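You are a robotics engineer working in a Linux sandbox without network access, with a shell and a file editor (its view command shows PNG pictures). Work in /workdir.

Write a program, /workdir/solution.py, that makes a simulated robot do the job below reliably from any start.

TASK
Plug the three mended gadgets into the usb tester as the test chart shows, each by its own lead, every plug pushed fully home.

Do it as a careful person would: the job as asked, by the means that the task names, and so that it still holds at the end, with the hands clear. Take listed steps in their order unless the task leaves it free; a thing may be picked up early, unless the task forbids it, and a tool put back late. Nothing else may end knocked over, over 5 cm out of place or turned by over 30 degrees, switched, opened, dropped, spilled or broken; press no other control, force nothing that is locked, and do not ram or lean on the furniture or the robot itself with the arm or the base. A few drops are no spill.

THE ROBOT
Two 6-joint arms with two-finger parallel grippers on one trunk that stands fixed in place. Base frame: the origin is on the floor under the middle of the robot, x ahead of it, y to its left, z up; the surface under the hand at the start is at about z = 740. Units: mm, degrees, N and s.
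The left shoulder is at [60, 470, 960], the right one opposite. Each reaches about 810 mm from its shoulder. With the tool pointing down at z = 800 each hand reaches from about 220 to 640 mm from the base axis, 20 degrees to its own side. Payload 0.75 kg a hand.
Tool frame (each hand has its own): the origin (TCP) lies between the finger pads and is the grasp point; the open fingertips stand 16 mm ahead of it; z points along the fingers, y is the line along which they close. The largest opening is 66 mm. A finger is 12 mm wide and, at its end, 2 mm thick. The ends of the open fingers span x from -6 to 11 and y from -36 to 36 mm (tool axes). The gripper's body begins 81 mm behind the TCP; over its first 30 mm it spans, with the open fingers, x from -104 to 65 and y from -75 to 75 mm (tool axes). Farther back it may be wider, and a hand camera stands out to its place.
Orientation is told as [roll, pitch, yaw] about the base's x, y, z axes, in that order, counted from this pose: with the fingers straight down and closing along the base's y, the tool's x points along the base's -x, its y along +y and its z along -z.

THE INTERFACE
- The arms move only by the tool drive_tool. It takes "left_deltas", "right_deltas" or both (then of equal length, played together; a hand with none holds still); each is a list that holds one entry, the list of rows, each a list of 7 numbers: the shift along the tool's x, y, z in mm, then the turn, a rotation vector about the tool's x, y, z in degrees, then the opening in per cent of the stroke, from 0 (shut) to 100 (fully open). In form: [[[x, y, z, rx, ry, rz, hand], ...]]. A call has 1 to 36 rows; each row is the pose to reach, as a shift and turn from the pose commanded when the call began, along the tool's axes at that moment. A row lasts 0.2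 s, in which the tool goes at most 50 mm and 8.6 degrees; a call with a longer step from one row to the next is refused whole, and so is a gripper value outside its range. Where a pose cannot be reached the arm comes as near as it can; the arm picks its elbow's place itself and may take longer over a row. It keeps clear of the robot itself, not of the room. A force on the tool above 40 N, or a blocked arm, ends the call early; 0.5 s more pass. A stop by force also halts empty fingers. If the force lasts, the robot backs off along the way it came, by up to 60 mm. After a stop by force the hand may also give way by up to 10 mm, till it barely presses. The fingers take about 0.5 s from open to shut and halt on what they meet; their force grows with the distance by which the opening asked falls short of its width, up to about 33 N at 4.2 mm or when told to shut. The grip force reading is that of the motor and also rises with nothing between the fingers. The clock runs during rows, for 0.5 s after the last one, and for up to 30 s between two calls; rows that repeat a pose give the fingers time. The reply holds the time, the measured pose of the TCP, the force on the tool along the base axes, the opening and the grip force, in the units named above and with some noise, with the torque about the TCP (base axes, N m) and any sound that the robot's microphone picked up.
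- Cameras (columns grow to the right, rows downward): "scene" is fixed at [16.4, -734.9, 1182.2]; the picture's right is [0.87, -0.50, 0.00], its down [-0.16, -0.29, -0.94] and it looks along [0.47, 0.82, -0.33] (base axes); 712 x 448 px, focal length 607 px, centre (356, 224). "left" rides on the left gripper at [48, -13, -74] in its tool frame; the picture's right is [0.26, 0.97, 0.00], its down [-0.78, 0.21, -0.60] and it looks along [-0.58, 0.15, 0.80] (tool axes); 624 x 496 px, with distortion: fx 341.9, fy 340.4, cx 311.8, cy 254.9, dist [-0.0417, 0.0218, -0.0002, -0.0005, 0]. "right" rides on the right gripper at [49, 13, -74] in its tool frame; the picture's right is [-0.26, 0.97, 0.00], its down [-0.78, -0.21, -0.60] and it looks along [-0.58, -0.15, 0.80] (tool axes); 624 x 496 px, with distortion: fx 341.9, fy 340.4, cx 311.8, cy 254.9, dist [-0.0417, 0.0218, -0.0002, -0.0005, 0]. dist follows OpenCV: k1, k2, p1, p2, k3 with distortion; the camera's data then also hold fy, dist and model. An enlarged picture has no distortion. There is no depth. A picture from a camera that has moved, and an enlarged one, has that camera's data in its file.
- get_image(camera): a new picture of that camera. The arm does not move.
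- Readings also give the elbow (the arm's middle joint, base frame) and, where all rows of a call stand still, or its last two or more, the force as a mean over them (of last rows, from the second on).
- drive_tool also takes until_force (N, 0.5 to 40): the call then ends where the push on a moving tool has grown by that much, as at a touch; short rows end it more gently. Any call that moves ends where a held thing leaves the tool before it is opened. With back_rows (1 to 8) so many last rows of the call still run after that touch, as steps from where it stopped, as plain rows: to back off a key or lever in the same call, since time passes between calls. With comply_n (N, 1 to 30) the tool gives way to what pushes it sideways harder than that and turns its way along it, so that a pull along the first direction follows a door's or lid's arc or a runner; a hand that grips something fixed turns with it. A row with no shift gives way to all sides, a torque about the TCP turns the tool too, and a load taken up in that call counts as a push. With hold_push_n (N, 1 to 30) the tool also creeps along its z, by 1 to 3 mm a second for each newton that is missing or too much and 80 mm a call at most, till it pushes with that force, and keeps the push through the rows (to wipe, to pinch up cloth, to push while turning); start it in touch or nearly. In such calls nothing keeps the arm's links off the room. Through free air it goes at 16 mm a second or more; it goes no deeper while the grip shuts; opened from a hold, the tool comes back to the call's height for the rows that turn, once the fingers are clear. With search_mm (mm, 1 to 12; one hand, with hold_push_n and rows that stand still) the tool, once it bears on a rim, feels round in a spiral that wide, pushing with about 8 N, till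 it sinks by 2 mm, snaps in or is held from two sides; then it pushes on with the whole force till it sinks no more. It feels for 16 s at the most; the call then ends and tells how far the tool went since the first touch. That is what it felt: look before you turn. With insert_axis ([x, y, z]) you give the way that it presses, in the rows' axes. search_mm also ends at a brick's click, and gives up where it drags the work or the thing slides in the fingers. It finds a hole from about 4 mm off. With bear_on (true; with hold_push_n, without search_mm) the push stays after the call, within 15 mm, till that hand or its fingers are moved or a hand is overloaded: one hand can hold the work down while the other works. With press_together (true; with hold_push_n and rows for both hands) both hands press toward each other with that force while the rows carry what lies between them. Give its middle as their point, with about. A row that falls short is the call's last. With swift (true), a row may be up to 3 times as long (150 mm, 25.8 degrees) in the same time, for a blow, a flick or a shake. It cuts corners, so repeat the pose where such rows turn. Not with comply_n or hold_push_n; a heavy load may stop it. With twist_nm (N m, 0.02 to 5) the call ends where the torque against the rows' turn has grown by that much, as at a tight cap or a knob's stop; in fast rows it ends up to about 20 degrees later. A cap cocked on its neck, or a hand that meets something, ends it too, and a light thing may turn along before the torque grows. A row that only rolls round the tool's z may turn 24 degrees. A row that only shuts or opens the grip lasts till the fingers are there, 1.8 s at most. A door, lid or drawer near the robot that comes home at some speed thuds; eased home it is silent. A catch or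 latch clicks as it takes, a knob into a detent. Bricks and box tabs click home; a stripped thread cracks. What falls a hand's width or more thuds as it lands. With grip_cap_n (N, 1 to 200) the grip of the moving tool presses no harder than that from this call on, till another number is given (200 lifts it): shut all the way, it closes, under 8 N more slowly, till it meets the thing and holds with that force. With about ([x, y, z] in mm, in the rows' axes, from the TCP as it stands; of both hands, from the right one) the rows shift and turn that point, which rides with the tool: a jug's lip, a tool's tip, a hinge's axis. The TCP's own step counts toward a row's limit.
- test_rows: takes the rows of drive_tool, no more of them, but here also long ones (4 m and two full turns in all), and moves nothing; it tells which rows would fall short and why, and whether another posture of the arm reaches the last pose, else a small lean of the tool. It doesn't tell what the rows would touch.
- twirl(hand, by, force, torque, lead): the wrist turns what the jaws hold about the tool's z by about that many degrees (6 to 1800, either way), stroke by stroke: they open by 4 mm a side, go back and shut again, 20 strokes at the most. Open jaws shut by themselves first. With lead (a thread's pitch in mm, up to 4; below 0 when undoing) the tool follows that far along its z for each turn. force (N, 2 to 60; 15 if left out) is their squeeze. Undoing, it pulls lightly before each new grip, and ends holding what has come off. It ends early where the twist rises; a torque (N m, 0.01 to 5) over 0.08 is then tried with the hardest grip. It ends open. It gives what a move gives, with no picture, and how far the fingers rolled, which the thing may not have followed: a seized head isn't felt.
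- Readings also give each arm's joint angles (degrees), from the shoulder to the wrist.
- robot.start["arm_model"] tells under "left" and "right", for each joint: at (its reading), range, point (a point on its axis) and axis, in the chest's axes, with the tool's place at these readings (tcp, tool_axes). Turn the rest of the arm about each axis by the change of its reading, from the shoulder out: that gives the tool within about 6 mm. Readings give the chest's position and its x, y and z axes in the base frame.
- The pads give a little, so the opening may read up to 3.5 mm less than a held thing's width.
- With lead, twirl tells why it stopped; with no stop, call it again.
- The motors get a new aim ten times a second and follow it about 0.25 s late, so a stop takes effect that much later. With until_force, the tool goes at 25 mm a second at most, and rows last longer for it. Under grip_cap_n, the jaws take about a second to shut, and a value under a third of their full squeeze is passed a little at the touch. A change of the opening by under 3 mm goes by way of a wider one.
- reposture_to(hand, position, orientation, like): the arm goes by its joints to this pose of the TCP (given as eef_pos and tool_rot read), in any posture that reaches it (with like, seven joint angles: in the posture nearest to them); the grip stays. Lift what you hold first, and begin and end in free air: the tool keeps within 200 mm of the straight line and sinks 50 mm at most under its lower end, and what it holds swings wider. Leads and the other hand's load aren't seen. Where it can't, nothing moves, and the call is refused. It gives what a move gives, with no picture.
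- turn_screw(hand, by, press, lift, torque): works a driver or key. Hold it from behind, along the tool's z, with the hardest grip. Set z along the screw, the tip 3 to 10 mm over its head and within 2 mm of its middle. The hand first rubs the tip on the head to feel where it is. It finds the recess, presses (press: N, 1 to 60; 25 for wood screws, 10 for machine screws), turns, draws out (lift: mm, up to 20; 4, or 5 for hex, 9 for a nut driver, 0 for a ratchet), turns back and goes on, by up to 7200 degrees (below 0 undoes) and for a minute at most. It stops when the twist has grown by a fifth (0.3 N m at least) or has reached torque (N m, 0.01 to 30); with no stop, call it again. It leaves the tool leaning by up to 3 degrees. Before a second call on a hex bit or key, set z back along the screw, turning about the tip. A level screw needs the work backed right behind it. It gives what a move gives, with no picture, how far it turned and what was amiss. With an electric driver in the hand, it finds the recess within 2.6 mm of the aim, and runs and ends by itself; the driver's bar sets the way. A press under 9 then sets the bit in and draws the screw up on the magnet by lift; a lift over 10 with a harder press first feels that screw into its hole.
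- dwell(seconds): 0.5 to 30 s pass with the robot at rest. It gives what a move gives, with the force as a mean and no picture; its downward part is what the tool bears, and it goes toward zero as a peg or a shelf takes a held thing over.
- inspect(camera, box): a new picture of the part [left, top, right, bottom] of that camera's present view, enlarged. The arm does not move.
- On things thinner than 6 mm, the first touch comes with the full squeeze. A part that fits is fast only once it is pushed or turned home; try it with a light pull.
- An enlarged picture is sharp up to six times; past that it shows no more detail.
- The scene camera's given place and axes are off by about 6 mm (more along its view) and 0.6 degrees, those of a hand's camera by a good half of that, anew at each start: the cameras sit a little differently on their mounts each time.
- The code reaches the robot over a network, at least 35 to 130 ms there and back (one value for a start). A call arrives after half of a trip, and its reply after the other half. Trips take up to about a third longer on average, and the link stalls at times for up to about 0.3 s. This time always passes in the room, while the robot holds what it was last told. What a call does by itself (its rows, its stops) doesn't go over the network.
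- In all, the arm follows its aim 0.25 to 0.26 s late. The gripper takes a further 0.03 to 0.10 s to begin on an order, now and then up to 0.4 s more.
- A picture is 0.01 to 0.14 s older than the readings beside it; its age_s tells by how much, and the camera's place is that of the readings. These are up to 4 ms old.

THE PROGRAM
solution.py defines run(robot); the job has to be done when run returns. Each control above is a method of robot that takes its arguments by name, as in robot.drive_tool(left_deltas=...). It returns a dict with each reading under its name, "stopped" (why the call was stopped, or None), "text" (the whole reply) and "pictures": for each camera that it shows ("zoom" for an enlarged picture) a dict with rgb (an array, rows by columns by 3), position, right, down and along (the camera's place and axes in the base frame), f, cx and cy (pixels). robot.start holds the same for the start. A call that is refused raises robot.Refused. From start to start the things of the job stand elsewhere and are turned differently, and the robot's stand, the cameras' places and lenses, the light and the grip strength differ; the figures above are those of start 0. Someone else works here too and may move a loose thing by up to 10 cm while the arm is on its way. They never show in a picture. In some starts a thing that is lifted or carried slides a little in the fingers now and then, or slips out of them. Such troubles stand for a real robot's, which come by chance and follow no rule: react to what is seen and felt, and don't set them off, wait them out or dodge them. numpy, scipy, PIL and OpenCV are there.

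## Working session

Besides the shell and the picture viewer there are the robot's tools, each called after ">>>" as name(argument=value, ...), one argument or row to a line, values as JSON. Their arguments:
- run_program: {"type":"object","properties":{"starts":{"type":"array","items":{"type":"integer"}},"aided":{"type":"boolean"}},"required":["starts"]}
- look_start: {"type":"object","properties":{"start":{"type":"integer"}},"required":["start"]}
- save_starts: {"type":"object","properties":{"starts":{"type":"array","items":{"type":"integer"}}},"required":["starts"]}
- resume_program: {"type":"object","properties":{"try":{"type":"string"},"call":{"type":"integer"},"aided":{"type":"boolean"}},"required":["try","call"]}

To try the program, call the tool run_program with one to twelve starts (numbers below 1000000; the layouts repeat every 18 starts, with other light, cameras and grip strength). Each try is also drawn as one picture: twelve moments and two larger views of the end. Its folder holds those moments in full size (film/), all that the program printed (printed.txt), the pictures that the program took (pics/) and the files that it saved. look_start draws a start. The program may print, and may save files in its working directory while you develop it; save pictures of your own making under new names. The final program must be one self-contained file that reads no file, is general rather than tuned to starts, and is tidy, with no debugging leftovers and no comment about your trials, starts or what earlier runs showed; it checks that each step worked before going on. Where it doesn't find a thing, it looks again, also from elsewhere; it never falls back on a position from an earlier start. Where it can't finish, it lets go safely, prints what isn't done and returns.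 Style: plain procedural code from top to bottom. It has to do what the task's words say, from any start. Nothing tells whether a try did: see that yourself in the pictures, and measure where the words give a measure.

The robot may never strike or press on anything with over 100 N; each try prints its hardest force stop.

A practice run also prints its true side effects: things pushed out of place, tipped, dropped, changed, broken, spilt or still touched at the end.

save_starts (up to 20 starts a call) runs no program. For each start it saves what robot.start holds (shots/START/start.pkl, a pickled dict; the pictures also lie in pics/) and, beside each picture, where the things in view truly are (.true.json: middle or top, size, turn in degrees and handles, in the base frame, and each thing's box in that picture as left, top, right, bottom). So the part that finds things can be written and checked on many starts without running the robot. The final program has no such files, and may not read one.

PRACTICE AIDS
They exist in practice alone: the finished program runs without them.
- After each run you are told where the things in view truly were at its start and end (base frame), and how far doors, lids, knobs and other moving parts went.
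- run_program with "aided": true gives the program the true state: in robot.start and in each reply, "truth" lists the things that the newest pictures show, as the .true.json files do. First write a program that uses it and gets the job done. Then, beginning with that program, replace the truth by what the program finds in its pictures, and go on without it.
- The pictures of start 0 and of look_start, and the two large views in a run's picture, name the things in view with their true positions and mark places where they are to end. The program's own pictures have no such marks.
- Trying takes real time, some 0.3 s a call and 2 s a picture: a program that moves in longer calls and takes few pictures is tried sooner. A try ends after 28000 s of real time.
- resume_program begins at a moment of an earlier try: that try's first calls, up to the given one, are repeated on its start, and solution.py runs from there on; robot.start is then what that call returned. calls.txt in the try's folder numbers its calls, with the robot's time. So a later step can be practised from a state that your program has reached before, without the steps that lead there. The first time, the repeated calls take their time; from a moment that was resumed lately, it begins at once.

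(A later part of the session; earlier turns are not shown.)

```bash
cd /workdir; cat src/a_head.py src/c_arms.py src/e_plan.py
```

```text
"""Plugs the three gadgets into the usb tester.

Lengths are in mm, angles in degrees, poses are 4x4 matrices. The board frame has its origin in the middle of the
work board's top, x toward the devices, y to the left and z up. A plug's frame has x toward its metal tip.
The arms' readings are too coarse for a socket, so each hand is placed by fitting a model of the board to its camera.
"""
import cv2
import numpy as np
from numpy.linalg import inv, norm
from scipy.spatial.transform import Rotation

RANDOM = np.random.default_rng(0)
TABLE_Z, HALF_BOARD, GRID = 740, (169.5, 277.6), 49.6
HANDS, SIDE = ('left', 'right'), {'left': 1, 'right': -1}
BOARD, WOOD, DARK, LIGHT, BLUE, ORANGE, OTHER = range(7)
OUTLINE, RIDGE, STEP = range(3)

# Devices: middle y, half width, depth, height, corner radius, material. All their fronts lie in one plane.
DEVICES = {'tester': (62.05, 84.8, 80, 69.5, 2.5, DARK), 'night light': (228.2, 35.1, 70, 45.9, 4, WOOD),
           'zapper': (-104.9, 39, 80, 62, 10, LIGHT), 'battery': (-225.9, 37.4, 80, 51.5, 4, BLUE)}
FRONT, SOCKET_Z = 55, 33.5
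# Sockets: device, y, kind of plug.
SOCKETS = {'port A': ('tester', 114.3, 'usb'), 'port B': ('tester', 62.05, 'usb'), 'port C': ('tester', 9.8, 'usb'),
           'night light': ('night light', 228.2, 'small'), 'zapper': ('zapper', -104.9, 'round'),
           'battery': ('battery', -225.9, 'small')}
HOLES = {'usb': (6.6, 2.78), 'small': (4.76, 1.71), 'round': (3.2, 3.2)}
# Plugs: the body's width and height; the metal tip's length, width and height, and its length up to its chamfer.
PLUGS = {'usb': (16, 11, 9, 12, 4.5, 7), 'small': (13, 10, 6, 8.3, 2.5, 5.3), 'round': (12, 12, 10, 5.5, 5.5, 7.6)}
HALF_BODY, CORNER, SLEEVE = 14, 2.05, (3.57, 2.57, 10)
# The opening round a plug, its height when carried, the wrist's reach, a device's play in its cleats, the push (N).
OPEN, CARRY_Z, LONGEST_REACH, PLAY, HARDEST_PUSH = 34, 62, 590, 1.25, 33
COLOURS = {'black': DARK, 'orange': ORANGE, 'white': LIGHT}
# The test chart: each lead's colour, its gadget and its port.
CHART = {'black': ('zapper', 'port B'), 'orange': ('battery', 'port C'), 'white': ('night light', 'port A')}
ENDS = [(colour, socket) for colour, sockets in CHART.items() for socket in sockets]


# ---------------------------------------------------------------- geometry

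def pose(rotation=np.eye(3), position=(0, 0, 0)):
    T = np.eye(4)
    T[:3, :3], T[:3, 3] = rotation, position
    return T


def shift(x=0, y=0, z=0):
    return pose(position=(x, y, z))


def turn(roll=0, pitch=0, yaw=0):
    return pose(Rotation.from_euler('xyz', [roll, pitch, yaw], degrees=True).as_matrix())


def twist(d):
    return pose(Rotation.from_rotvec(d[3:], degrees=True).as_matrix(), d[:3])


def untwist(T):
    return np.r_[T[:3, 3], Rotation.from_matrix(T[:3, :3]).as_rotvec(degrees=True)]


def difference(A, B):
    """The shift and the turn that lead from B to A, along the axes that both are given in."""
    return np.r_[A[:3, 3] - B[:3, 3], untwist(A @ inv(B))[3:]]


def apply(T, points):
    return np.asarray(points, float) @ T[:3, :3].T + T[:3, 3]


def unit(a):
    return a / np.maximum(norm(a, axis=-1, keepdims=True), 1e-9)


def heading(T):
    return np.degrees(np.arctan2(T[1, 0], T[0, 0]))


DOWN = turn(pitch=180)


# ---------------------------------------------------------------- arms

JOINTS, WRIST = [0, 1, 3, 4, 5, 6], 200
# How far a joint stays behind its command: the middle and the half width of its friction.
SAG, FRICTION = np.array([0, -0.5, 0.35, 0, 0, 0]), np.array([0.2, 0.8, 0.5, 0.2, 0.1, 0.25])
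# An arm's errors are those of its six joint readings and six of the board's pose: how large they may be at first, and
# how much they may change from one look to the next.
ERRORS = np.array([1, 0.4, 0.4, 3, 2, 2.5, 7, 7, 1, 0.15, 0.15, 0.4])
DRIFT = np.array([0.02, 0.02, 0.02, 0.02, 0.02, 0.02, 1, 1, 0.6, 0.1, 0.1, 0.1])
ARMS, WORLD = {}, {}


class Trouble(Exception):
    """A step didn't work."""


def forward(hand, angles):
    """The tool's pose at these joint angles, and how each of them shifts and turns the wrist."""
    arm, T, axes = ARMS[hand], np.eye(4), []
    for point, axis, angle in zip(arm['points'], arm['axes'], angles - arm['zero']):
        axes.append((apply(T, point), T[:3, :3] @ axis))
        rotation = Rotation.from_rotvec(axis * angle, degrees=True).as_matrix()
        T = T @ pose(rotation, point - rotation @ point)
    T = T @ arm['tool']
    points, axes = np.swapaxes(axes, 0, 1)
    return T, np.c_[np.radians(np.cross(axes, apply(T, [0, 0, -WRIST]) - points)), axes].T


def inverse(hand, goal, angles, steps=40, damping=0.02):
    """The joint angles for a pose, from those given on. They come as near as the joints' ranges allow."""
    weight, wrist = np.array([1, 1, 1, 4, 4, 4]), shift(z=-WRIST)
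    for _ in range(steps):
        T, slopes = forward(hand, angles)
        slopes, miss = slopes * weight[:, None], difference(goal @ wrist, T @ wrist) * weight
        step = np.linalg.solve(slopes.T @ slopes + damping * np.eye(6), slopes.T @ miss)
        turned = (angles + step / max(1, abs(step).max() / 20) + 180) % 360 - 180
        before, angles = angles, np.clip(turned, *ARMS[hand]['range'])
        if abs(angles - before).max() < 0.002:
            break
    return angles


def read_pose(reading, hand):
    return pose(position=reading[hand + '_eef_pos']) @ turn(*reading[hand + '_tool_rot']) @ DOWN


def take_reading(reading):
    for hand, arm in ARMS.items():
        arm['angles'] = inverse(hand, read_pose(reading, hand), np.array(reading[hand + '_joint angles'])[JOINTS])
        arm['gap'] = reading[hand + '_finger_gap']


def set_up_arms(start):
    chest = pose(np.array(start['chest axes']).T, start['chest position'])
    for hand in HANDS:
        model = start['arm_model'][hand]
        tool = pose(Rotation.from_matrix(np.array(model['tool_axes']).T).as_matrix(), model['tcp'])
        mount = inv(read_pose(start, hand)) @ make_view(start['pictures'][hand])['camera']
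        ARMS[hand] = {'points': apply(chest, model['point'])[JOINTS], 'zero': np.array(model['at'])[JOINTS],
                      'axes': unit(np.array(model['axis'])[JOINTS] @ chest[:3, :3].T), 'tool': chest @ tool,
                      'range': np.array(model['range'])[JOINTS].T, 'command': read_pose(start, hand), 'opening': 66,
                      'mount': mount, 'given mount': mount, 'mount share': 0}
    take_reading(start)


def tool_at(hand, angles, errors):
    return inv(WORLD['board'] @ twist(errors[6:])) @ forward(hand, angles + errors[:6])[0]


def where(hand):
    """The tool's pose in the board frame: the readings, corrected by what the hand's camera has seen."""
    return tool_at(hand, ARMS[hand]['angles'], ARMS[hand]['errors'])


def correct(hand, seen):
    """Changes an arm's errors, by a Kalman step, so that they put the tool where it was seen."""
    arm = ARMS[hand]
    errors, doubt = arm['errors'], arm['doubt'] + np.diag(DRIFT ** 2)
    for _ in range(2):
        T = tool_at(hand, arm['angles'], errors)
        slopes = np.array([difference(tool_at(hand, arm['angles'], errors + d), T) for d in np.eye(12) / 100]).T * 100
        gain = doubt @ slopes.T @ inv(slopes @ doubt @ slopes.T + 0.0005 * np.eye(6))
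        errors = arm['errors'] + gain @ (difference(seen, T) + slopes @ (errors - arm['errors']))
    arm.update(errors=errors, doubt=doubt - gain @ slopes @ doubt, seen=True)


def angles_for(hand, goal, near):
    """What the joints have to read for the tool to be at this pose in the board frame."""
    joints, board = np.split(ARMS[hand]['errors'], 2)
    return inverse(hand, WORLD['board'] @ twist(board) @ goal, near + joints) - joints


def posture(hand, goal):
    """The same for an arm that first puts its wrist in place with the tool hanging down, and then turns the tool."""
    hanging = shift(*apply(goal, [0, 0, -WRIST]) - [0, 0, WRIST]) @ DOWN
    return angles_for(hand, goal, angles_for(hand, hanging, ARMS[hand]['zero']))


def wrist_distance(hand, goal):
    return norm(apply(WORLD['board'] @ goal, [0, 0, -WRIST]) - ARMS[hand]['points'][1])


def drive(robot, hand, commands, opening=None, speed=35, rest=0):
    """Commands the tool through these poses (base frame) in straight lines. Gives the last reading.

    It also listens: a plug snaps as it latches in its socket and pops as it comes loose.
    """
    arm, path = ARMS[hand], [ARMS[hand]['command']]
    arm['opening'] = arm['opening'] if opening is None else opening
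    for goal in commands:
        begin = path[-1]
        way = untwist(inv(begin) @ goal)
        count = int(max(norm(way[:3]) / speed, norm(way[3:]) / min(8, speed / 3))) + 1
        path += [begin @ twist(way * (k + 1) / count) for k in range(count)]
    path = path[1:] + [path[-1]] * rest
    for first in range(0, len(path), 36):
        part = path[first:first + 36]
        rows = [untwist(inv(arm['command']) @ T).tolist() + [min(100.0, arm['opening'] / 0.66)] for T in part]
        reading = robot.drive_tool(**{hand + '_deltas': [rows]})
        take_reading(reading)
        heard = str(reading.get('heard'))
        WORLD['snapped'] |= 'snap' in heard
        WORLD['latched'] += heard.count('snap') - heard.count('pop')
        arm['command'] = read_pose(reading, hand) if reading['stopped'] else part[-1]
        if reading['stopped']:
            raise Trouble(f"the {hand} arm was {reading['stopped']}")
    return reading


def move(robot, hand, goals, opening=None, speed=35, rest=0, learn=0.4):
    """Moves the tool through these poses (board frame), commanding each joint beyond its goal by its friction.

    A wide turn goes in parts, so that the wrist stays bent one way and rolls the way round that its range allows.
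    The commanded pose can't be read, so what is known of it is corrected by a part (learn) of the miss at the end.
    """
    arm, commands = ARMS[hand], []
    angles = arm['angles']
    for goal in goals:
        before, angles = angles, angles_for(hand, goal, angles)
        if angles[4] < 0 < before[4]:
            angles = posture(hand, goal)
        ahead = SAG + FRICTION * np.clip((angles - before) / 0.2, -1, 1)
        first, last = (forward(hand, end + ahead)[0][:3, 3] for end in (before, angles))
        for part in np.linspace(0, 1, 2 + int(abs(angles - before)[3:].max() // 70)):
            rotation = forward(hand, before + part * (angles - before) + ahead)[0][:3, :3]
            commands.append(pose(rotation, first + part * (last - first)))
    reading = drive(robot, hand, commands, opening, speed, rest)
    miss = difference(where(hand), goals[-1])
    if norm(miss[:3]) > 15 or norm(miss[3:]) > 5:
        note('MISS', hand, miss)  #DEV
        learn = 1
    error = untwist(inv(arm['command']) @ forward(hand, arm['angles'] + ahead)[0])
    arm['command'] = arm['command'] @ twist(learn * error)
    return reading


def approach(robot, hand, goal, run_up, bias, speed):
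    """Moves to a pose from run_up away, aiming off by a bias. Coming the same way, the joints stick the same way."""
    aim = goal.copy()
    aim[:3, :3], aim[:3, 3] = twist(bias)[:3, :3] @ goal[:3, :3], goal[:3, 3] + bias[:3]
    return move(robot, hand, [shift(*run_up) @ aim, aim], speed=speed, rest=3, learn=0)


def grip(robot, hand, opening):
    return drive(robot, hand, [], opening, rest=4)


def relax(robot, hand):
    """Takes the load off an arm that presses on something."""
    drive(robot, hand, [forward(hand, ARMS[hand]['angles'] + SAG)[0]], speed=6, rest=1)


# ---------------------------------------------------------------- choosing a grasp

def grasp_on(kind, pitch, backward=False):
    """The tool's pose in the plug's frame: fingers on the body's sides, leaning back, their ends just off the board."""
    cos, sin = np.cos(np.radians(pitch)), np.sin(np.radians(pitch))
    place = shift(5.5 - 3.3 * cos - 16.4 * sin, 0, 1.5 + 16.4 * cos + max(7.1 * sin, -3.3 * sin) - PLUGS[kind][1] / 2)
    return turn(yaw=180 * backward) @ place @ turn(pitch=-pitch) @ DOWN


def seat(socket):
    """The pose of a plug that is fully home."""
    return shift(FRONT - HALF_BODY, SOCKETS[socket][1], SOCKET_Z)


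def hand_is_clear(T, gap, room):
    """Whether fingers, gripper body and camera stay off the devices and their cleats at this tool pose."""
    y = gap / 2
    finger = [(x, y + out * k, z) for x, out, z in ((7, 2, 16), (-3, 2, 16), (12, 12, -10), (-8, 12, -10),
                                                    (18, 20, -35), (-14, 20, -35), (29, 42, -60), (-18, 42, -60))
              for k in (0, 1)]
    body = [(x, y, -81) for x in (-104, -70, -35, 0, 35, 65) for y in (0, 25, 50, 75)] + [(82, 30, -66), (82, 0, -66)]
    points = apply(T, np.vstack([finger + body, np.array(finger + body) * [1, -1, 1]]))[:, None]
    inside = ((points > WORK['low'] - room) & (points < WORK['high'] + room)).all(2)
    return not inside[:, WORK['material'] != BOARD].any()


def strain(hand, T, gap, room=4):
    """How awkward a tool pose is for an arm: 0 if it is easy, infinite if it can't be taken."""
    arm, distance = ARMS[hand], wrist_distance(hand, T)
    if distance > LONGEST_REACH + 8 - 2 * room or not hand_is_clear(T, gap, room):
        return np.inf
    angles = posture(hand, T)
    miss = difference(tool_at(hand, angles, arm['errors']), T)
    if norm(miss) > 1 or min(angles[4], *(angles - arm['range'][0]), *(arm['range'][1] - angles)) < room:
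        return np.inf
    return max(0, distance - 545) / 10 + max(0, 20 - angles[4]) / 5


def direct_grasp(socket, P):
    """The hand and the grasp with which a plug that lies at P goes straight into its socket, or None."""
    kind, best = SOCKETS[socket][2], (np.inf, None)
    for hand in HANDS:
        for pitch in (30, 35, 25, 40, 20):
            G = grasp_on(kind, pitch)
            cost = abs(pitch - 30) / 6 + strain(hand, seat(socket) @ G, PLUGS[kind][0])
            if cost < best[0]:
                best = min(best, (cost + strain(hand, P @ G, OPEN) / 2, (hand, G)), key=lambda option: option[0])
    return best[1]


def socket_grasp(socket):
    """The hand and the grasp for a plug that sticks in its socket."""
    grasp = direct_grasp(socket, seat(socket))
    if grasp is None:
        raise Trouble(f'no hand reaches {socket}')
    return grasp


def crowding(view, P):
    """How much of the place that a plug at P and the fingers round it need is seen to be other than bare board."""
    points = apply(view['board'] @ P, [(x, y, -4) for x in range(-10, 31, 4) for y in range(-20, 21, 4)])
    pixels = project(view, points)
    return (sample(view['free'], pixels) * (1 - sample(view['materials'][..., BOARD], pixels)) + 0.1 *
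            (1 - sample(view['free'], pixels))).mean()


def relay(view, colour, socket, P):
    """A hand, a grasp and a place to move a plug to, so that it can be plugged in from there; or None."""
    kind = SOCKETS[socket][2]
    others = [T[:3, 3] for name, T in WORLD['plugs'].items() if name != (colour, kind)]
    far_end = [T[:3, 3] for name, T in WORLD['plugs'].items() if name[0] == colour and name[1] != kind]
    slack = [max(300, norm(apply(P, [-24, 0, 0]) - end)) for end in far_end]
    places = [lying(kind, x, y, yaw) for x in (-140, -115, -90, -65, -40) for y in range(-220, 221, 20)
              for yaw in (-90, -45, 0, 45, 90)]
    places = [Q for Q in places if norm(Q[:2, 3] - P[:2, 3]) > 15 and all(norm(Q[:3, 3] - o) > 45 for o in others)
              and all(norm(apply(Q, [-24, 0, 0]) - end) <= length for end, length in zip(far_end, slack))]
    places.sort(key=lambda Q: norm(Q[:2, 3] - P[:2, 3]) + abs(heading(inv(P) @ Q)) + 500 * crowding(view, Q))
    grasps = [(strain(hand, P @ G, OPEN) + abs(pitch - 25) / 15 + 2 * backward + abs(along), hand, G)
              for hand in HANDS for backward in (False, True) for pitch in (30, 15, 0, -15) for along in (0, -8, 8)
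              for G in [shift(along) @ grasp_on(kind, pitch, backward)]]
    grasps = sorted((g for g in grasps if np.isfinite(g[0])), key=lambda g: g[0])
    for spare in (25, 10):
        takers = [hand for hand in HANDS if wrist_distance(hand, seat(socket) @ grasp_on(kind, 40)) < LONGEST_REACH]
        for _, hand, G in grasps:
            roll = posture(hand, P @ G)[5]
            for Q in places:
                near = min(wrist_distance(taker, Q @ grasp_on(kind, 30)) for taker in takers) if takers else np.inf
                if max(near, wrist_distance(hand, Q @ G)) < LONGEST_REACH - spare \
                        and np.isfinite(strain(hand, Q @ G, OPEN)) and abs(posture(hand, Q @ G)[5] - roll) < 200 \
                        and direct_grasp(socket, Q):
                    return hand, G, Q
    return None
```

```bash
cd /workdir; cat dev/hook.py; echo ------; cat dev/faults4.py; echo ------; cat dev/dbg.py; echo ------; cat dev/v5.py; echo -----; cat dev/pic.py; echo ----; cat dev/mont.py; ls runs | tail -80 | tr '\n' ' '
```

```text
# ---- development hooks
import pickle, time, copy, traceback
np.set_printoptions(suppress=True, linewidth=220, precision=2)
LOG = []
_f = open('log.txt', 'w')
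def note(*a):
    print(f'[{len(LOG)}]', *[round(x, 2) if isinstance(x, float) else x for x in a], file=_f, flush=True)
def state():
    return copy.deepcopy({'arms': ARMS, 'world': {k: v for k, v in WORLD.items()}})
class Proxy:
    def __init__(s, robot): s.robot = robot; s.start = robot.start; s.Refused = robot.Refused; s.truth = robot.start.get('truth'); s.last = robot.start; s.B = None
    def __getattr__(s, name):
        def call(**kw):
            before = state()
            r = getattr(s.robot, name)(**kw)
            q = dict(r); q['pictures'] = {k: {a: b for a, b in p.items() if a != 'rgb'} for k, p in r.get('pictures', {}).items()}
            LOG.append((name, kw, q, before))
            if r.get('truth'): s.truth = r['truth']
            if 'left_eef_pos' in r: s.last = r
            if r.get('stopped') or r.get('heard', 'snap') != 'snap': note('TEXT', r.get('stopped'), r.get('heard'))
            return r
        return call
def dump(robot):
    pickle.dump({'start': robot.start, 'log': LOG}, open('log.pkl', 'wb'))
def true_thing(robot, name):
    t = [t for t in robot.truth if t['name'] == name]
    return t[0] if t else None
def true_board(robot):
    b = [t for t in robot.start['truth'] if t['name'] == 'brown work board'][0]
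    return shift(*b['centre'][:2], 752) @ turn(yaw=b['yaw'] + 90)
def brief(T):
    return np.r_[T[:3, 3], Rotation.from_matrix(T[:3, :3]).as_euler('xyz', degrees=True)]
def status(robot, hand, goal=None, tag=''):
    r = robot.last
    note(tag, 'at', brief(where(hand) @ DOWN), 'miss', difference(where(hand), goal) if goal is not None else '', 'F', r[hand + '_contact_force'], 'gap', r[hand + '_finger_gap'], r[hand + '_finger_force'], 't', r['t'])
def zoom_at(robot, hand, view, point, z):
    u, v = project(view, np.array(point))
    w, h = 312 / z, 248 / z
    u, v = np.clip(u, w, 624 - w), np.clip(v, h, 496 - h)
    return make_view(robot.inspect(camera=hand, box=[int(u - w), int(v - h), int(u + w), int(v + h)])['pictures']['zoom'])
def check(robot, colour, kind):
    t = true_thing(robot, f'{colour} {kind} plug') if robot.truth else None
    if not t: return ''
    b = true_thing(robot, 'brown work board')
    if b: robot.B = shift(*b['centre'][:2], 752) @ turn(yaw=b['yaw'] + 90)
    return f"truth {apply(inv(robot.B), t['centre']).round(0)} {(t['yaw'] + 90 - heading(robot.B) + 180) % 360 - 180:.0f} tilt {t['tilt']} {t['foot_top_z']}"
def dev_zoom(robot, hand, view, held):
    if ZOOMS: zoom_at(robot, hand, view, apply(inv(ARMS[hand]['mount']) @ held, [0, 0, 0]), 3)
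ZOOMS = False
trial = run
def run(robot):
    robot = Proxy(robot); t0 = time.time(); c0 = time.process_time()
    try: trial(robot)
    except Exception: note(traceback.format_exc()); print(traceback.format_exc())
    note('END', robot.last['t'], time.time() - t0, time.process_time() - c0)
    dump(robot)
------

# ---- development: part-way pull-out of one seated plug (faults2), on top of random drops (faults)

# ---- development: pulls a seated plug part of the way or all the way out again
_free_hands = free_hands
PULL = {'done': False}
def free_hands(robot, lay_down=True):
    seed = int(abs(robot.start['left_eef_pos'][0] * 10 + robot.start['right_eef_pos'][1] * 1000))
    count, far = 1 + seed % 6, 0
    for hand in HANDS:
        if not lay_down and not PULL['done'] and len(WORLD['done']) >= count and ARMS[hand]['opening'] == 0 and ARMS[hand]['gap'] > 8:
            PULL['done'] = True; keep, FAULT['left'] = FAULT['left'], 0
            for k in range(20):
                r = drive(robot, hand, [shift(*-1.5 * WORLD['board'][:3, 0]) @ ARMS[hand]['command']], speed=1.3, rest=2)
                if 'pop' in str(r.get('heard')): break
            relax(robot, hand)
            if far: move(robot, hand, [shift(-25) @ where(hand)], speed=5)
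            FAULT['left'] = keep
            note('PULLED', count, far, k, brief(where(hand) @ DOWN))
    return _free_hands(robot, lay_down)

# ---- development: drops at random moments
_drive = drive
FAULT = {'left': 3, 'rng': None}
def drive(robot, hand, commands, opening=None, speed=35, rest=0):
    arm = ARMS[hand]
    if FAULT['rng'] is None: FAULT['rng'] = np.random.default_rng(int(abs(robot.start['left_eef_pos'][0] * 10 + robot.start['right_eef_pos'][1] * 1000)))
    rng = FAULT['rng']
    if FAULT['left'] and arm['opening'] == 0 and opening is None and arm['gap'] > 3 and commands and rng.random() < {20: .3, 3: .07, 1.3: .05}.get(speed, 0):
        FAULT['left'] -= 1
        k = rng.integers(1, len(commands)) if len(commands) > 1 else 0
        before = commands[k - 1] if k else arm['command']
        r = _drive(robot, hand, commands[:k] + [before @ twist(untwist(inv(before) @ commands[k]) * rng.random())], None, speed, 1)
        if 'snap' in str(r.get('heard')): return r
        note('FAULT', speed, brief(where(hand) @ DOWN))
        _drive(robot, hand, [], arm['gap'] + 8, rest=6)
        if speed != 1.3: _drive(robot, hand, [], 0, rest=4)
        else:
            _drive(robot, hand, [arm['command'] @ shift(z=-25)], speed=8, rest=1); _drive(robot, hand, [], 0, rest=4)
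        raise Trouble('fake slip')
    return _drive(robot, hand, commands, opening, speed, rest)
------
import sys,pickle,json,time,glob; sys.path.insert(0,'/workdir/dev')
import core; from core import *
from mont import mont
np.set_printoptions(suppress=True,linewidth=200,precision=2)
def show(v,fits,sc=1,im=None,gamma=.75):
    if im is None: im=cv2.resize((255*(np.clip(v['rgb'],0,255)/255)**gamma).astype(np.uint8)[...,::-1],None,fx=sc,fy=sc,interpolation=cv2.INTER_CUBIC)
    for res in (fits if isinstance(fits,list) else [fits]):
        if 'points' in res:
            for u,h in zip(project(v,apply(res['pose'],res['points'])),res['hits']):
                cv2.circle(im,tuple(np.rint(((u+.5)*sc-.5)*16).astype(int)),14,(0,255,0) if h>.3 else (0,0,255),-1,cv2.LINE_AA,4)
    return im
def truth_board(T):
    b=[t for t in T if t['name']=='brown work board'][0]
    return shift(*b['centre'][:2],752)@turn(yaw=b['yaw']+90)
from PIL import Image
def load(run):
    run='/workdir/runs/'+run if not run.startswith('/') else run
    D=pickle.load(open(run+'/log.pkl','rb'))
    files=sorted(f for f in glob.glob(run+'/pics/*.png') if not f.split('/')[-1].startswith('000'))
    k=0
    for name,kw,r,st in D['log']:
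        for cam,p in r['pictures'].items():
            assert files[k].endswith(cam+'.png'),(files[k],cam); p['file']=files[k]; k+=1
    return D['start'],D['log']
def view_of(p):
    return make_view(dict(p,rgb=np.array(Image.open(p['file']).convert('RGB'))))
def restore(st):
    import copy
    ARMS.clear(); ARMS.update(copy.deepcopy(st['arms'])); WORLD.clear(); WORLD.update(copy.deepcopy(st['world']))
def plot(series,size=(420,300),title=''):
    im=np.full((size[1],size[0],3),255,np.uint8); A=np.vstack(series); lo,hi=A.min(0),A.max(0); hi=hi+1e-6
    px=lambda P: np.rint(np.c_[30+(P[:,0]-lo[0])/(hi[0]-lo[0])*(size[0]-40),size[1]-20-(P[:,1]-lo[1])/(hi[1]-lo[1])*(size[1]-35)]).astype(int)
    z=px(np.zeros((1,2)))[0]; cv2.line(im,(0,z[1]),(size[0],z[1]),(200,)*3); cv2.line(im,(z[0],0),(z[0],size[1]),(200,)*3)
    for k,S in enumerate(series):
        c=[(255,0,0),(0,140,0),(0,0,255),(0,150,200),(200,0,200),(0,0,0)][k%6]; P=px(np.array(S)); cv2.polylines(im,[P.astype(np.int32)],False,c,1,cv2.LINE_AA)
        for p in P: cv2.circle(im,tuple(map(int,p)),2,c,-1)
    cv2.putText(im,f'{title} x {lo[0]:.2f}..{hi[0]:.2f} y {lo[1]:.2f}..{hi[1]:.2f}',(5,12),0,.42,(0,0,0)); return im
def grid(ims,cols): return np.vstack([np.hstack(ims[i:i+cols]) for i in range(0,len(ims),cols)])
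------
from dbg import *
def view_at(log,n):
    name,kw,r,s=log[n-1]; hand=kw['camera']; restore(log[n][3])
    v=view_of(r['pictures'][hand]); v['free']=finger_mask(v,ARMS[hand]['mount'],ARMS[hand]['gap'],6); v['board']=inv(where(hand)@ARMS[hand]['mount'])
    return v,hand
if __name__=='__main__':
  ims=[]
  for a in sys.argv[2:]:
    run,n=a.split(':'); st,log=load(run); v,hand=view_at(log,int(n)); c=sys.argv[1]
    im=show(v,[]); cm=cv2.cvtColor((colour_map(v,c)*255).astype(np.uint8),cv2.COLOR_GRAY2BGR)
    for s,k,P in plugs_in_view(v,c,['usb','round' if c=='black' else 'small']):
        print(a,k,round(s,2),P[:2,3],round(heading(P)))
        for u in visible_outlines(v,plug_model(k,0),v['board']@P,3)[1]: cv2.circle(cm,tuple(np.rint(u).astype(int)),0,(0,255,0) if s>.62 else (0,0,255))
    ims+=[im[::-1,::-1],cm[::-1,::-1]]
  cv2.imwrite('v/a.png',mont(ims,2))
-----
import sys,pickle,glob
# pic.py RUN n... -> picture files of these log entries (the last picture at or before each)
run=sys.argv[1]; L=pickle.load(open(f'runs/{run}/log.pkl','rb'))['log']
fs=sorted(f for f in glob.glob(f'runs/{run}/pics/*.png') if '/000_' not in f)
idx=[n for n,e in enumerate(L) if e[0] in('get_image','inspect')]
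for n in map(int,sys.argv[2:]): print(fs[max(k for k,i in enumerate(idx) if i<n)])
----
import sys,cv2,numpy as np
# mont.py out cols [scale] files...  (hand pictures turned upright)
def mont(ims,cols,labels=None):
    H=max(i.shape[0] for i in ims); W=max(i.shape[1] for i in ims)
    rows=(len(ims)+cols-1)//cols
    out=np.zeros((rows*H,cols*W,3),np.uint8)
    for k,i in enumerate(ims):
        i=np.ascontiguousarray(i)
        if labels: cv2.putText(i,labels[k],(4,16),0,0.5,(0,255,0),1,cv2.LINE_AA)
        out[k//cols*H:k//cols*H+i.shape[0],k%cols*W:k%cols*W+i.shape[1]]=i
    return out
if __name__=='__main__':
    out,cols,sc=sys.argv[1],int(sys.argv[2]),float(sys.argv[3]); fs=sys.argv[4:]
    ims=[]
    for f in fs:
        i=cv2.imread(f)
        if 'scene' not in f and 'film' not in f: i=i[::-1,::-1]
        ims.append(cv2.resize(i,None,fx=sc,fy=sc,interpolation=cv2.INTER_AREA))
    cv2.imwrite(out,mont(ims,cols,[f.split('/')[-1][:-4] for f in fs]))
012_start17 012_start18 012_start19 012_start20 012_start21 013_start37 013_start38 013_start39 013_start40 013_start41 013_start42 014_start43 014_start44 014_start45 014_start46 015_start100 015_start101 015_start102 015_start103 015_start104 015_start105 015_start106 015_start107 015_start108 015_start109 015_start110 015_start111 016_start105 016_start108 016_start110 017_start22 017_start23 017_start24 017_start25 017_start26 017_start27 018_start112 018_start113 018_start114 018_start115 018_start116 018_start117 018_start118 018_start119 018_start120 018_start121 018_start122 018_start123 019_start124 019_start125 019_start126 019_start127 019_start128 019_start129 022_start129 023_start129 024_start130 024_start131 024_start132 024_start133 024_start134 024_start135 025_start130 025_start135 025_start136 025_start137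 025_start38 025_start40 026_start138 026_start139 026_start140 026_start141 026_start142 026_start143 027_start138 027_start139 027_start140 027_start141 027_start142 027_start143 
```

```bash
cd /workdir; for s in 138 141; do echo == $s; grep -v -E 'look (left|right)|push|poke|more|reach|down|standoff|held' runs/027_start$s/log.txt | cut -c1-220 | tail -70; cat runs/027_start$s/printed.txt | head -30; ls runs/027_start$s/pics | wc -l; done
```

```text
== 138
[411] TROUBLE the black usb plug isn't to be seen
[414]   in socket port B 0.36 [-0.24  2.22 -1.53 -0.07 -6.01 -7.77]
[419]   saw black usb 0.48 [22.16 73.65  5.5   0.   -0.01 -7.24] truth [27. 69. 11.] -16 tilt 99 [754.0, 772.0]
[428]   saw black usb 0.68 [ 27.75  65.86   5.56  -0.04  -0.2  -20.3 ] truth [27. 69. 11.] -16 tilt 99 [754.0, 772.0]
[445] TROUBLE the black usb plug isn't to be seen
[448]   in socket port B 0.46 [-1.39  1.86 -0.01 -0.09  0.09 -6.7 ]
[455] TROUBLE the left hand doesn't hold the plug
[459]   in socket night light 0.91 [-0.43 -1.02  0.05 -0.1  -0.34  0.03]
[459] RECHECK night light False 0.0 truth [ 41. 227.  34.] 0 tilt 90 [781.0, 791.0]
[461]   in socket port A 0.89 [ 0.08 -0.2   0.15 -0.17 -0.21 -0.4 ]
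[461] RECHECK port A False -0.4 truth [ 42. 114.  34.] -1 tilt 90 [780.0, 792.0]
[464]   in socket port C 0.88 [-0.72  1.06  0.18  0.16 -0.57 -0.31]
[464] RECHECK port C False -0.3 truth [41. 10. 34.] -1 tilt 90 [780.0, 791.0]
[466]   in socket zapper 0.46 [ 1.85 -1.29 -1.32  0.22 -5.97  0.45]
[466] RECHECK zapper False 0.4 truth [  41. -107.   34.] 0 tilt 91 [779.0, 792.0]
[468]   in socket battery 0.87 [ 0.23  0.4   0.07  0.16 -0.11 -0.14]
[468] RECHECK battery False -0.1 truth [  39. -226.   34.] 0 tilt 91 [780.0, 791.0]
[471]   in socket port B 0.37 [-6.43  3.12 -2.16 -0.51 -6.12 -7.5 ]
[476]   saw black usb 0.48 [23.14 73.5   5.51  0.   -0.01 -8.05] truth [27. 69. 11.] -16 tilt 99 [754.0, 772.0]
[485]   saw black usb 0.68 [ 28.26  65.74   5.49  -0.09  -0.04 -20.03] truth [27. 69. 11.] -16 tilt 99 [754.0, 772.0]
[502] TROUBLE the black usb plug isn't to be seen
[505]   in socket port B 0.44 [-1.49  1.8   0.03 -0.07 -0.06 -5.38]
[515]   saw black usb 0.68 [ 28.15  65.77   5.5   -0.08  -0.11 -20.03] truth [27. 69. 11.] -16 tilt 99 [754.0, 772.0]
[532] TROUBLE the black usb plug isn't to be seen
[535]   in socket port B 0.41 [-1.22  1.93 -0.   -0.09  0.2  -6.81]
[540]   saw black usb 0.45 [21.27 73.62  5.51 -0.   -0.02 -7.15] truth [27. 69. 11.] -16 tilt 99 [754.0, 772.0]
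[549]   saw black usb 0.69 [ 27.92  65.95   5.56  -0.02  -0.23 -19.75] truth [27. 69. 11.] -16 tilt 99 [754.0, 772.0]
[566] TROUBLE the black usb plug isn't to be seen
[569]   in socket port B 0.44 [-1.59  2.08  0.01 -0.09 -0.02 -6.49]
[579]   saw black usb 0.67 [ 27.89  65.91   5.57  -0.01  -0.17 -20.11] truth [27. 69. 11.] -16 tilt 99 [754.0, 772.0]
[596] TROUBLE the black usb plug isn't to be seen
[599]   in socket port B 0.47 [-1.71  2.04  0.01 -0.09 -0.08 -6.97]
[606] TROUBLE the left hand doesn't hold the plug
[610]   in socket night light 0.9 [-0.63 -1.05  0.07 -0.08 -0.41  0.08]
[610] RECHECK night light False 0.1 truth [ 41. 227.  34.] 0 tilt 90 [781.0, 791.0]
[612]   in socket port A 0.89 [ 0.11 -0.16  0.14 -0.18 -0.14 -0.32]
[612] RECHECK port A False -0.3 truth [ 42. 114.  34.] -1 tilt 90 [780.0, 792.0]
[615]   in socket port C 0.88 [-0.79  1.06  0.21  0.17 -0.6  -0.16]
[615] RECHECK port C False -0.2 truth [41. 10. 34.] -1 tilt 90 [780.0, 791.0]
[617]   in socket zapper 0.46 [-0.77 -0.88 -0.08 -0.05 -0.22  0.32]
[617] RECHECK zapper False 0.3 truth [  41. -107.   34.] 0 tilt 91 [779.0, 792.0]
[619]   in socket battery 0.88 [ 0.23  0.34  0.08  0.15 -0.09 -0.18]
[619] RECHECK battery False -0.2 truth [  39. -226.   34.] 0 tilt 91 [780.0, 791.0]
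[622]   in socket port B 0.45 [-1.64  1.92  0.02 -0.13 -0.04 -7.27]
[628] TROUBLE the left hand doesn't hold the plug
[632]   in socket port B 0.39 [-6.42  2.4  -2.16 -0.13 -6.   -6.78]
[642]   saw black usb 0.68 [ 27.88  65.71   5.54  -0.09  -0.18 -20.56] truth [27. 69. 11.] -16 tilt 99 [754.0, 772.0]
[655]   saw black usb 0.47 [ 45.06 -97.37   5.49   0.06   0.02   1.27] truth [27. 69. 11.] -16 tilt 99 [754.0, 772.0]
[659] TROUBLE the black usb plug isn't to be seen
[662]   in socket port B 0.39 [-0.17  0.9  -1.53  0.46 -5.85 -0.33]
[672]   saw black usb 0.73 [ 28.08  65.74   5.49  -0.14  -0.13 -20.16] truth [27. 69. 11.] -16 tilt 99 [754.0, 772.0]
[689] TROUBLE the black usb plug isn't to be seen
[692]   in socket port B 0.44 [-1.17  1.98  0.01 -0.08  0.11 -6.47]
[702]   saw black usb 0.71 [ 28.01  65.73   5.5   -0.1   -0.13 -20.45] truth [27. 69. 11.] -16 tilt 99 [754.0, 772.0]
[719] TROUBLE the black usb plug isn't to be seen
[722]   in socket port B 0.42 [-2.54  1.99  0.14  0.02 -0.24 -6.51]
[727]   saw black usb 0.45 [21.67 73.62  5.51 -0.   -0.02 -7.  ] truth [27. 69. 11.] -16 tilt 99 [754.0, 772.0]
[736]   saw black usb 0.68 [ 27.81  65.75   5.54  -0.07  -0.2  -20.31] truth [27. 69. 11.] -16 tilt 99 [754.0, 772.0]
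[753] TROUBLE the black usb plug isn't to be seen
[756]   in socket night light 0.91 [-0.48 -1.    0.06 -0.08 -0.34 -0.08]
[756] RECHECK night light False -0.1 truth [ 41. 227.  34.] 0 tilt 90 [781.0, 791.0]
[758]   in socket port A 0.89 [ 0.14 -0.18  0.14 -0.15 -0.2  -0.47]
[758] RECHECK port A False -0.5 truth [ 42. 114.  34.] -1 tilt 90 [780.0, 792.0]
[761]   in socket port C 0.87 [-0.75  1.05  0.17  0.14 -0.7  -0.27]
[761] RECHECK port C False -0.3 truth [41. 10. 34.] -1 tilt 90 [780.0, 791.0]
[763]   in socket zapper 0.47 [ 1.92 -1.42 -1.29  0.21 -6.12  0.14]
[763] RECHECK zapper False 0.1 truth [  41. -107.   34.] 0 tilt 91 [779.0, 792.0]
[765]   in socket battery 0.86 [ 0.05  0.37  0.08  0.15 -0.3  -0.07]
[765] RECHECK battery False -0.1 truth [  39. -226.   34.] 0 tilt 91 [780.0, 791.0]
[766] END 1805.4 2565.79 454.81
black lead to zapper: fake slip
black lead to port B: fake slip
orange lead to port C: fake slip
black lead to port B: the black usb plug isn't to be seen
black lead to port B: the black usb plug isn't to be seen
black lead to port B: the black usb plug isn't to be seen
black lead to port B: the black usb plug isn't to be seen
black lead to port B: the left hand doesn't hold the plug
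black lead to port B: the black usb plug isn't to be seen
black lead to port B: the black usb plug isn't to be seen
black lead to port B: the black usb plug isn't to be seen
black lead to port B: the black usb plug isn't to be seen
black lead to port B: the left hand doesn't hold the plug
black lead to port B: the left hand doesn't hold the plug
black lead to port B: the black usb plug isn't to be seen
black lead to port B: the black usb plug isn't to be seen
black lead to port B: the black usb plug isn't to be seen
black lead to port B: the black usb plug isn't to be seen
Not done: black lead to port B
534
== 141
[127]   saw orange usb 0.85 [-85.95 201.64   5.46   0.05   0.02  91.12] truth [-85. 201.   5.] 91 tilt 90 [752.0, 763.0]
[127] DIRECT black port B left -35.0 539.95 548.97
[130]   close 0.53 [32.25 68.78  5.47  0.06 -0.   -0.24] truth [32. 68. 12.] 0 tilt 98 [755.0, 773.0]
[150] FAULT 1.3 [ 31.    61.4   40.92   0.45 -25.78  -0.57]
[153] TROUBLE fake slip
[158]   in socket port B 0.2 [-0.41  0.14 -1.55  0.24 -5.94  3.4 ]
[159] MISS left [ 0.58 -3.1  15.63 -1.38 -0.79 -0.05]
[160]   saw black usb 0.6 [-40.03  65.54   5.5   -0.04  -0.01 179.11] truth [-39.  66.   6.] -1 tilt 88 [752.0, 764.0]
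[160]   saw orange usb 0.72 [-86.24 201.79   5.48   0.01  -0.02  90.41] truth [-85. 201.   5.] 91 tilt 90 [752.0, 763.0]
[162]   saw black usb 0.83 [-39.87  65.59   5.52   0.05  -0.16  -1.18] truth [-39.  66.   6.] -1 tilt 88 [752.0, 764.0]
[162]   saw orange usb 0.89 [-86.21 202.17   5.47  -0.13  -0.19  90.61] truth [-85. 201.   5.] 91 tilt 90 [752.0, 763.0]
[162]   saw white small 0.63 [-136.32  215.93    5.     -0.01   -0.01   90.16] truth [-136.  214.    5.] 90 tilt 90 [752.0, 762.0]
[162] DIRECT black port B left -35.0 501.73 548.97
[165]   close 0.79 [-39.2   65.76   5.22  -0.07   1.    -1.37] truth [-39.  66.   6.] -1 tilt 88 [752.0, 764.0]
[191] DONE black port B 342.9
[196]   saw orange small 0.79 [ -90.04 -214.59    4.98    0.04   -0.    -72.64] truth [ -89. -214.    5.] -72 tilt 90 [752.0, 762.0]
[196] DIRECT orange battery right -30.0 395.34 358.19
[199]   close 0.64 [ -90.04 -214.66    5.02    0.09   -0.09  -72.75] truth [ -89. -214.    5.] -72 tilt 90 [752.0, 762.0]
[218] DONE orange battery 394.3
[223]   saw orange usb 0.8 [-93.75 125.84   5.46  -0.09  -0.06  87.65] truth [-93. 126.   5.] 88 tilt 90 [752.0, 763.0]
[223]   saw white small 0.57 [-136.36  216.86    4.99    0.04    0.01  -90.56] truth [-137.  214.    5.] 91 tilt 90 [752.0, 762.0]
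[225]   saw orange usb 0.88 [-93.71 127.4    5.46  -0.08  -0.01  87.6 ] truth [-93. 126.   5.] 88 tilt 90 [752.0, 763.0]
[225]   saw white small 0.88 [-136.69  217.27    4.99   -0.      0.04   90.52] truth [-137.  214.    5.] 91 tilt 90 [752.0, 762.0]
[225] DIRECT orange port C right -30.0 521.66 529.03
[229]   close 0.86 [-93.78 127.47   5.44   0.17   0.09  87.42] truth [-93. 126.   5.] 88 tilt 90 [752.0, 763.0]
[257] DONE orange port C 496.5
[262]   saw white small 0.84 [-136.86  216.88    4.99   -0.05   -0.05   89.79] truth [-137.  214.    5.] 90 tilt 90 [752.0, 762.0]
[262] DIRECT white night light left -30.0 476.41 436.7
[265]   close 0.86 [-137.04  217.01    5.04   -0.05    0.14   89.81] truth [-137.  214.    5.] 90 tilt 90 [752.0, 762.0]
[286] DONE white night light 553.2
[302] TEXT None pop
[303] PULLED 5 0 15 [ 15.72 228.02  42.98  -0.32 -30.85  -0.02]
[308]   saw white usb 0.77 [-134.95  -88.69    5.55    0.04    0.2   -97.61] truth [-133.  -89.    5.] -97 tilt 90 [752.0, 763.0]
[310]   saw white usb 0.73 [-134.8   -88.25    5.5     0.04   -0.02  -97.48] truth [-133.  -89.    5.] -97 tilt 90 [752.0, 763.0]
[310] DIRECT white port A left -30.0 565.93 517.46
[314]   close 0.75 [-134.94  -88.03    5.49   -0.01   -0.08  -97.59] truth [-133.  -89.    5.] -97 tilt 90 [752.0, 763.0]
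[338] DONE white port A 668.9
[342]   in socket night light 0.0 False
[343] RECHECK night light False False truth [ 23. 239.   5.] 2 tilt 90 [752.0, 762.0]
[345]   in socket port A 0.9 [-0.61 -0.85  0.09 -0.05 -0.32  0.07]
[345] RECHECK port A False 0.1 truth [ 41. 114.  34.] 0 tilt 91 [780.0, 792.0]
[347]   in socket port B 0.63 [-0.57 -0.19  0.04 -0.12 -0.37 -0.09]
[347] RECHECK port B False -0.1 truth [41. 61. 34.] 0 tilt 91 [780.0, 791.0]
[350]   in socket port C 0.88 [-0.46  0.43  0.14  0.13 -0.54  0.28]
[350] RECHECK port C False 0.3 truth [41. 10. 34.] 1 tilt 91 [780.0, 791.0]
[352]   in socket zapper 0.41 [ 2.72  0.03 -1.2  -0.15 -6.04 -0.45]
[353] RECHECK zapper False False truth [  42. -105.   34.] 0 tilt 91 [779.0, 792.0]
[355]   in socket battery 0.87 [ 0.48  0.53  0.06  0.16  0.07 -0.06]
[355] RECHECK battery False -0.1 truth [  41. -226.   34.] 0 tilt 91 [780.0, 791.0]
[358]   in socket night light 0.0 False
[359] RECHECK night light True False truth [ 23. 239.   5.] 2 tilt 90 [752.0, 762.0]
[361]   in socket port A 0.89 [-0.57 -0.8   0.09 -0.04 -0.34  0.08]
[361] RECHECK port A True 0.1 truth [ 41. 114.  34.] 0 tilt 91 [780.0, 792.0]
[378]   in socket port A 0.87 [-1.08 -0.95  0.08  0.03 -0.17  0.39]
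[378] RECHECK port A False 0.4 truth [ 41. 114.  33.] 0 tilt 93 [778.0, 792.0]
[380]   in socket port B 0.62 [-0.35 -0.26  0.   -0.11 -0.36 -0.05]
[380] RECHECK port B True -0.1 truth [41. 61. 34.] 0 tilt 91 [780.0, 791.0]
[395]   in socket port B 0.59 [-0.31 -0.57 -0.   -0.03 -0.39  0.1 ]
[395] RECHECK port B False 0.1 truth [41. 61. 33.] 0 tilt 91 [779.0, 792.0]
[398]   in socket port C 0.88 [-0.42  0.23  0.15  0.16 -0.54  0.34]
[398] RECHECK port C True 0.3 truth [42. 10. 34.] 1 tilt 91 [780.0, 791.0]
[416]   in socket port C 0.87 [-0.7   0.5   0.13  0.08 -0.64 -0.2 ]
[416] RECHECK port C False -0.2 truth [41.  9. 33.] 0 tilt 92 [779.0, 792.0]
[418]   in socket zapper 0.42 [ 2.74  0.1  -1.18 -0.16 -6.12 -0.22]
[419] RECHECK zapper True False truth [  42. -105.   34.] 0 tilt 91 [779.0, 792.0]
[421]   in socket battery 0.87 [ 0.32  0.5   0.06  0.15 -0.15 -0.18]
[421] RECHECK battery True -0.2 truth [  40. -226.   34.] 0 tilt 91 [780.0, 791.0]
[436]   in socket battery 0.86 [-1.48  0.87  0.06  0.1  -0.26 -0.78]
[436] RECHECK battery False -0.8 truth [  40. -226.   32.] 0 tilt 96 [777.0, 791.0]
[437] END 901.2 1643.62 226.53
black lead to zapper: fake slip
black lead to zapper: the black round plug doesn't lie where it was seen
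black lead to port B: fake slip
black lead to port B: fake slip
All six plugs are home.
254
```

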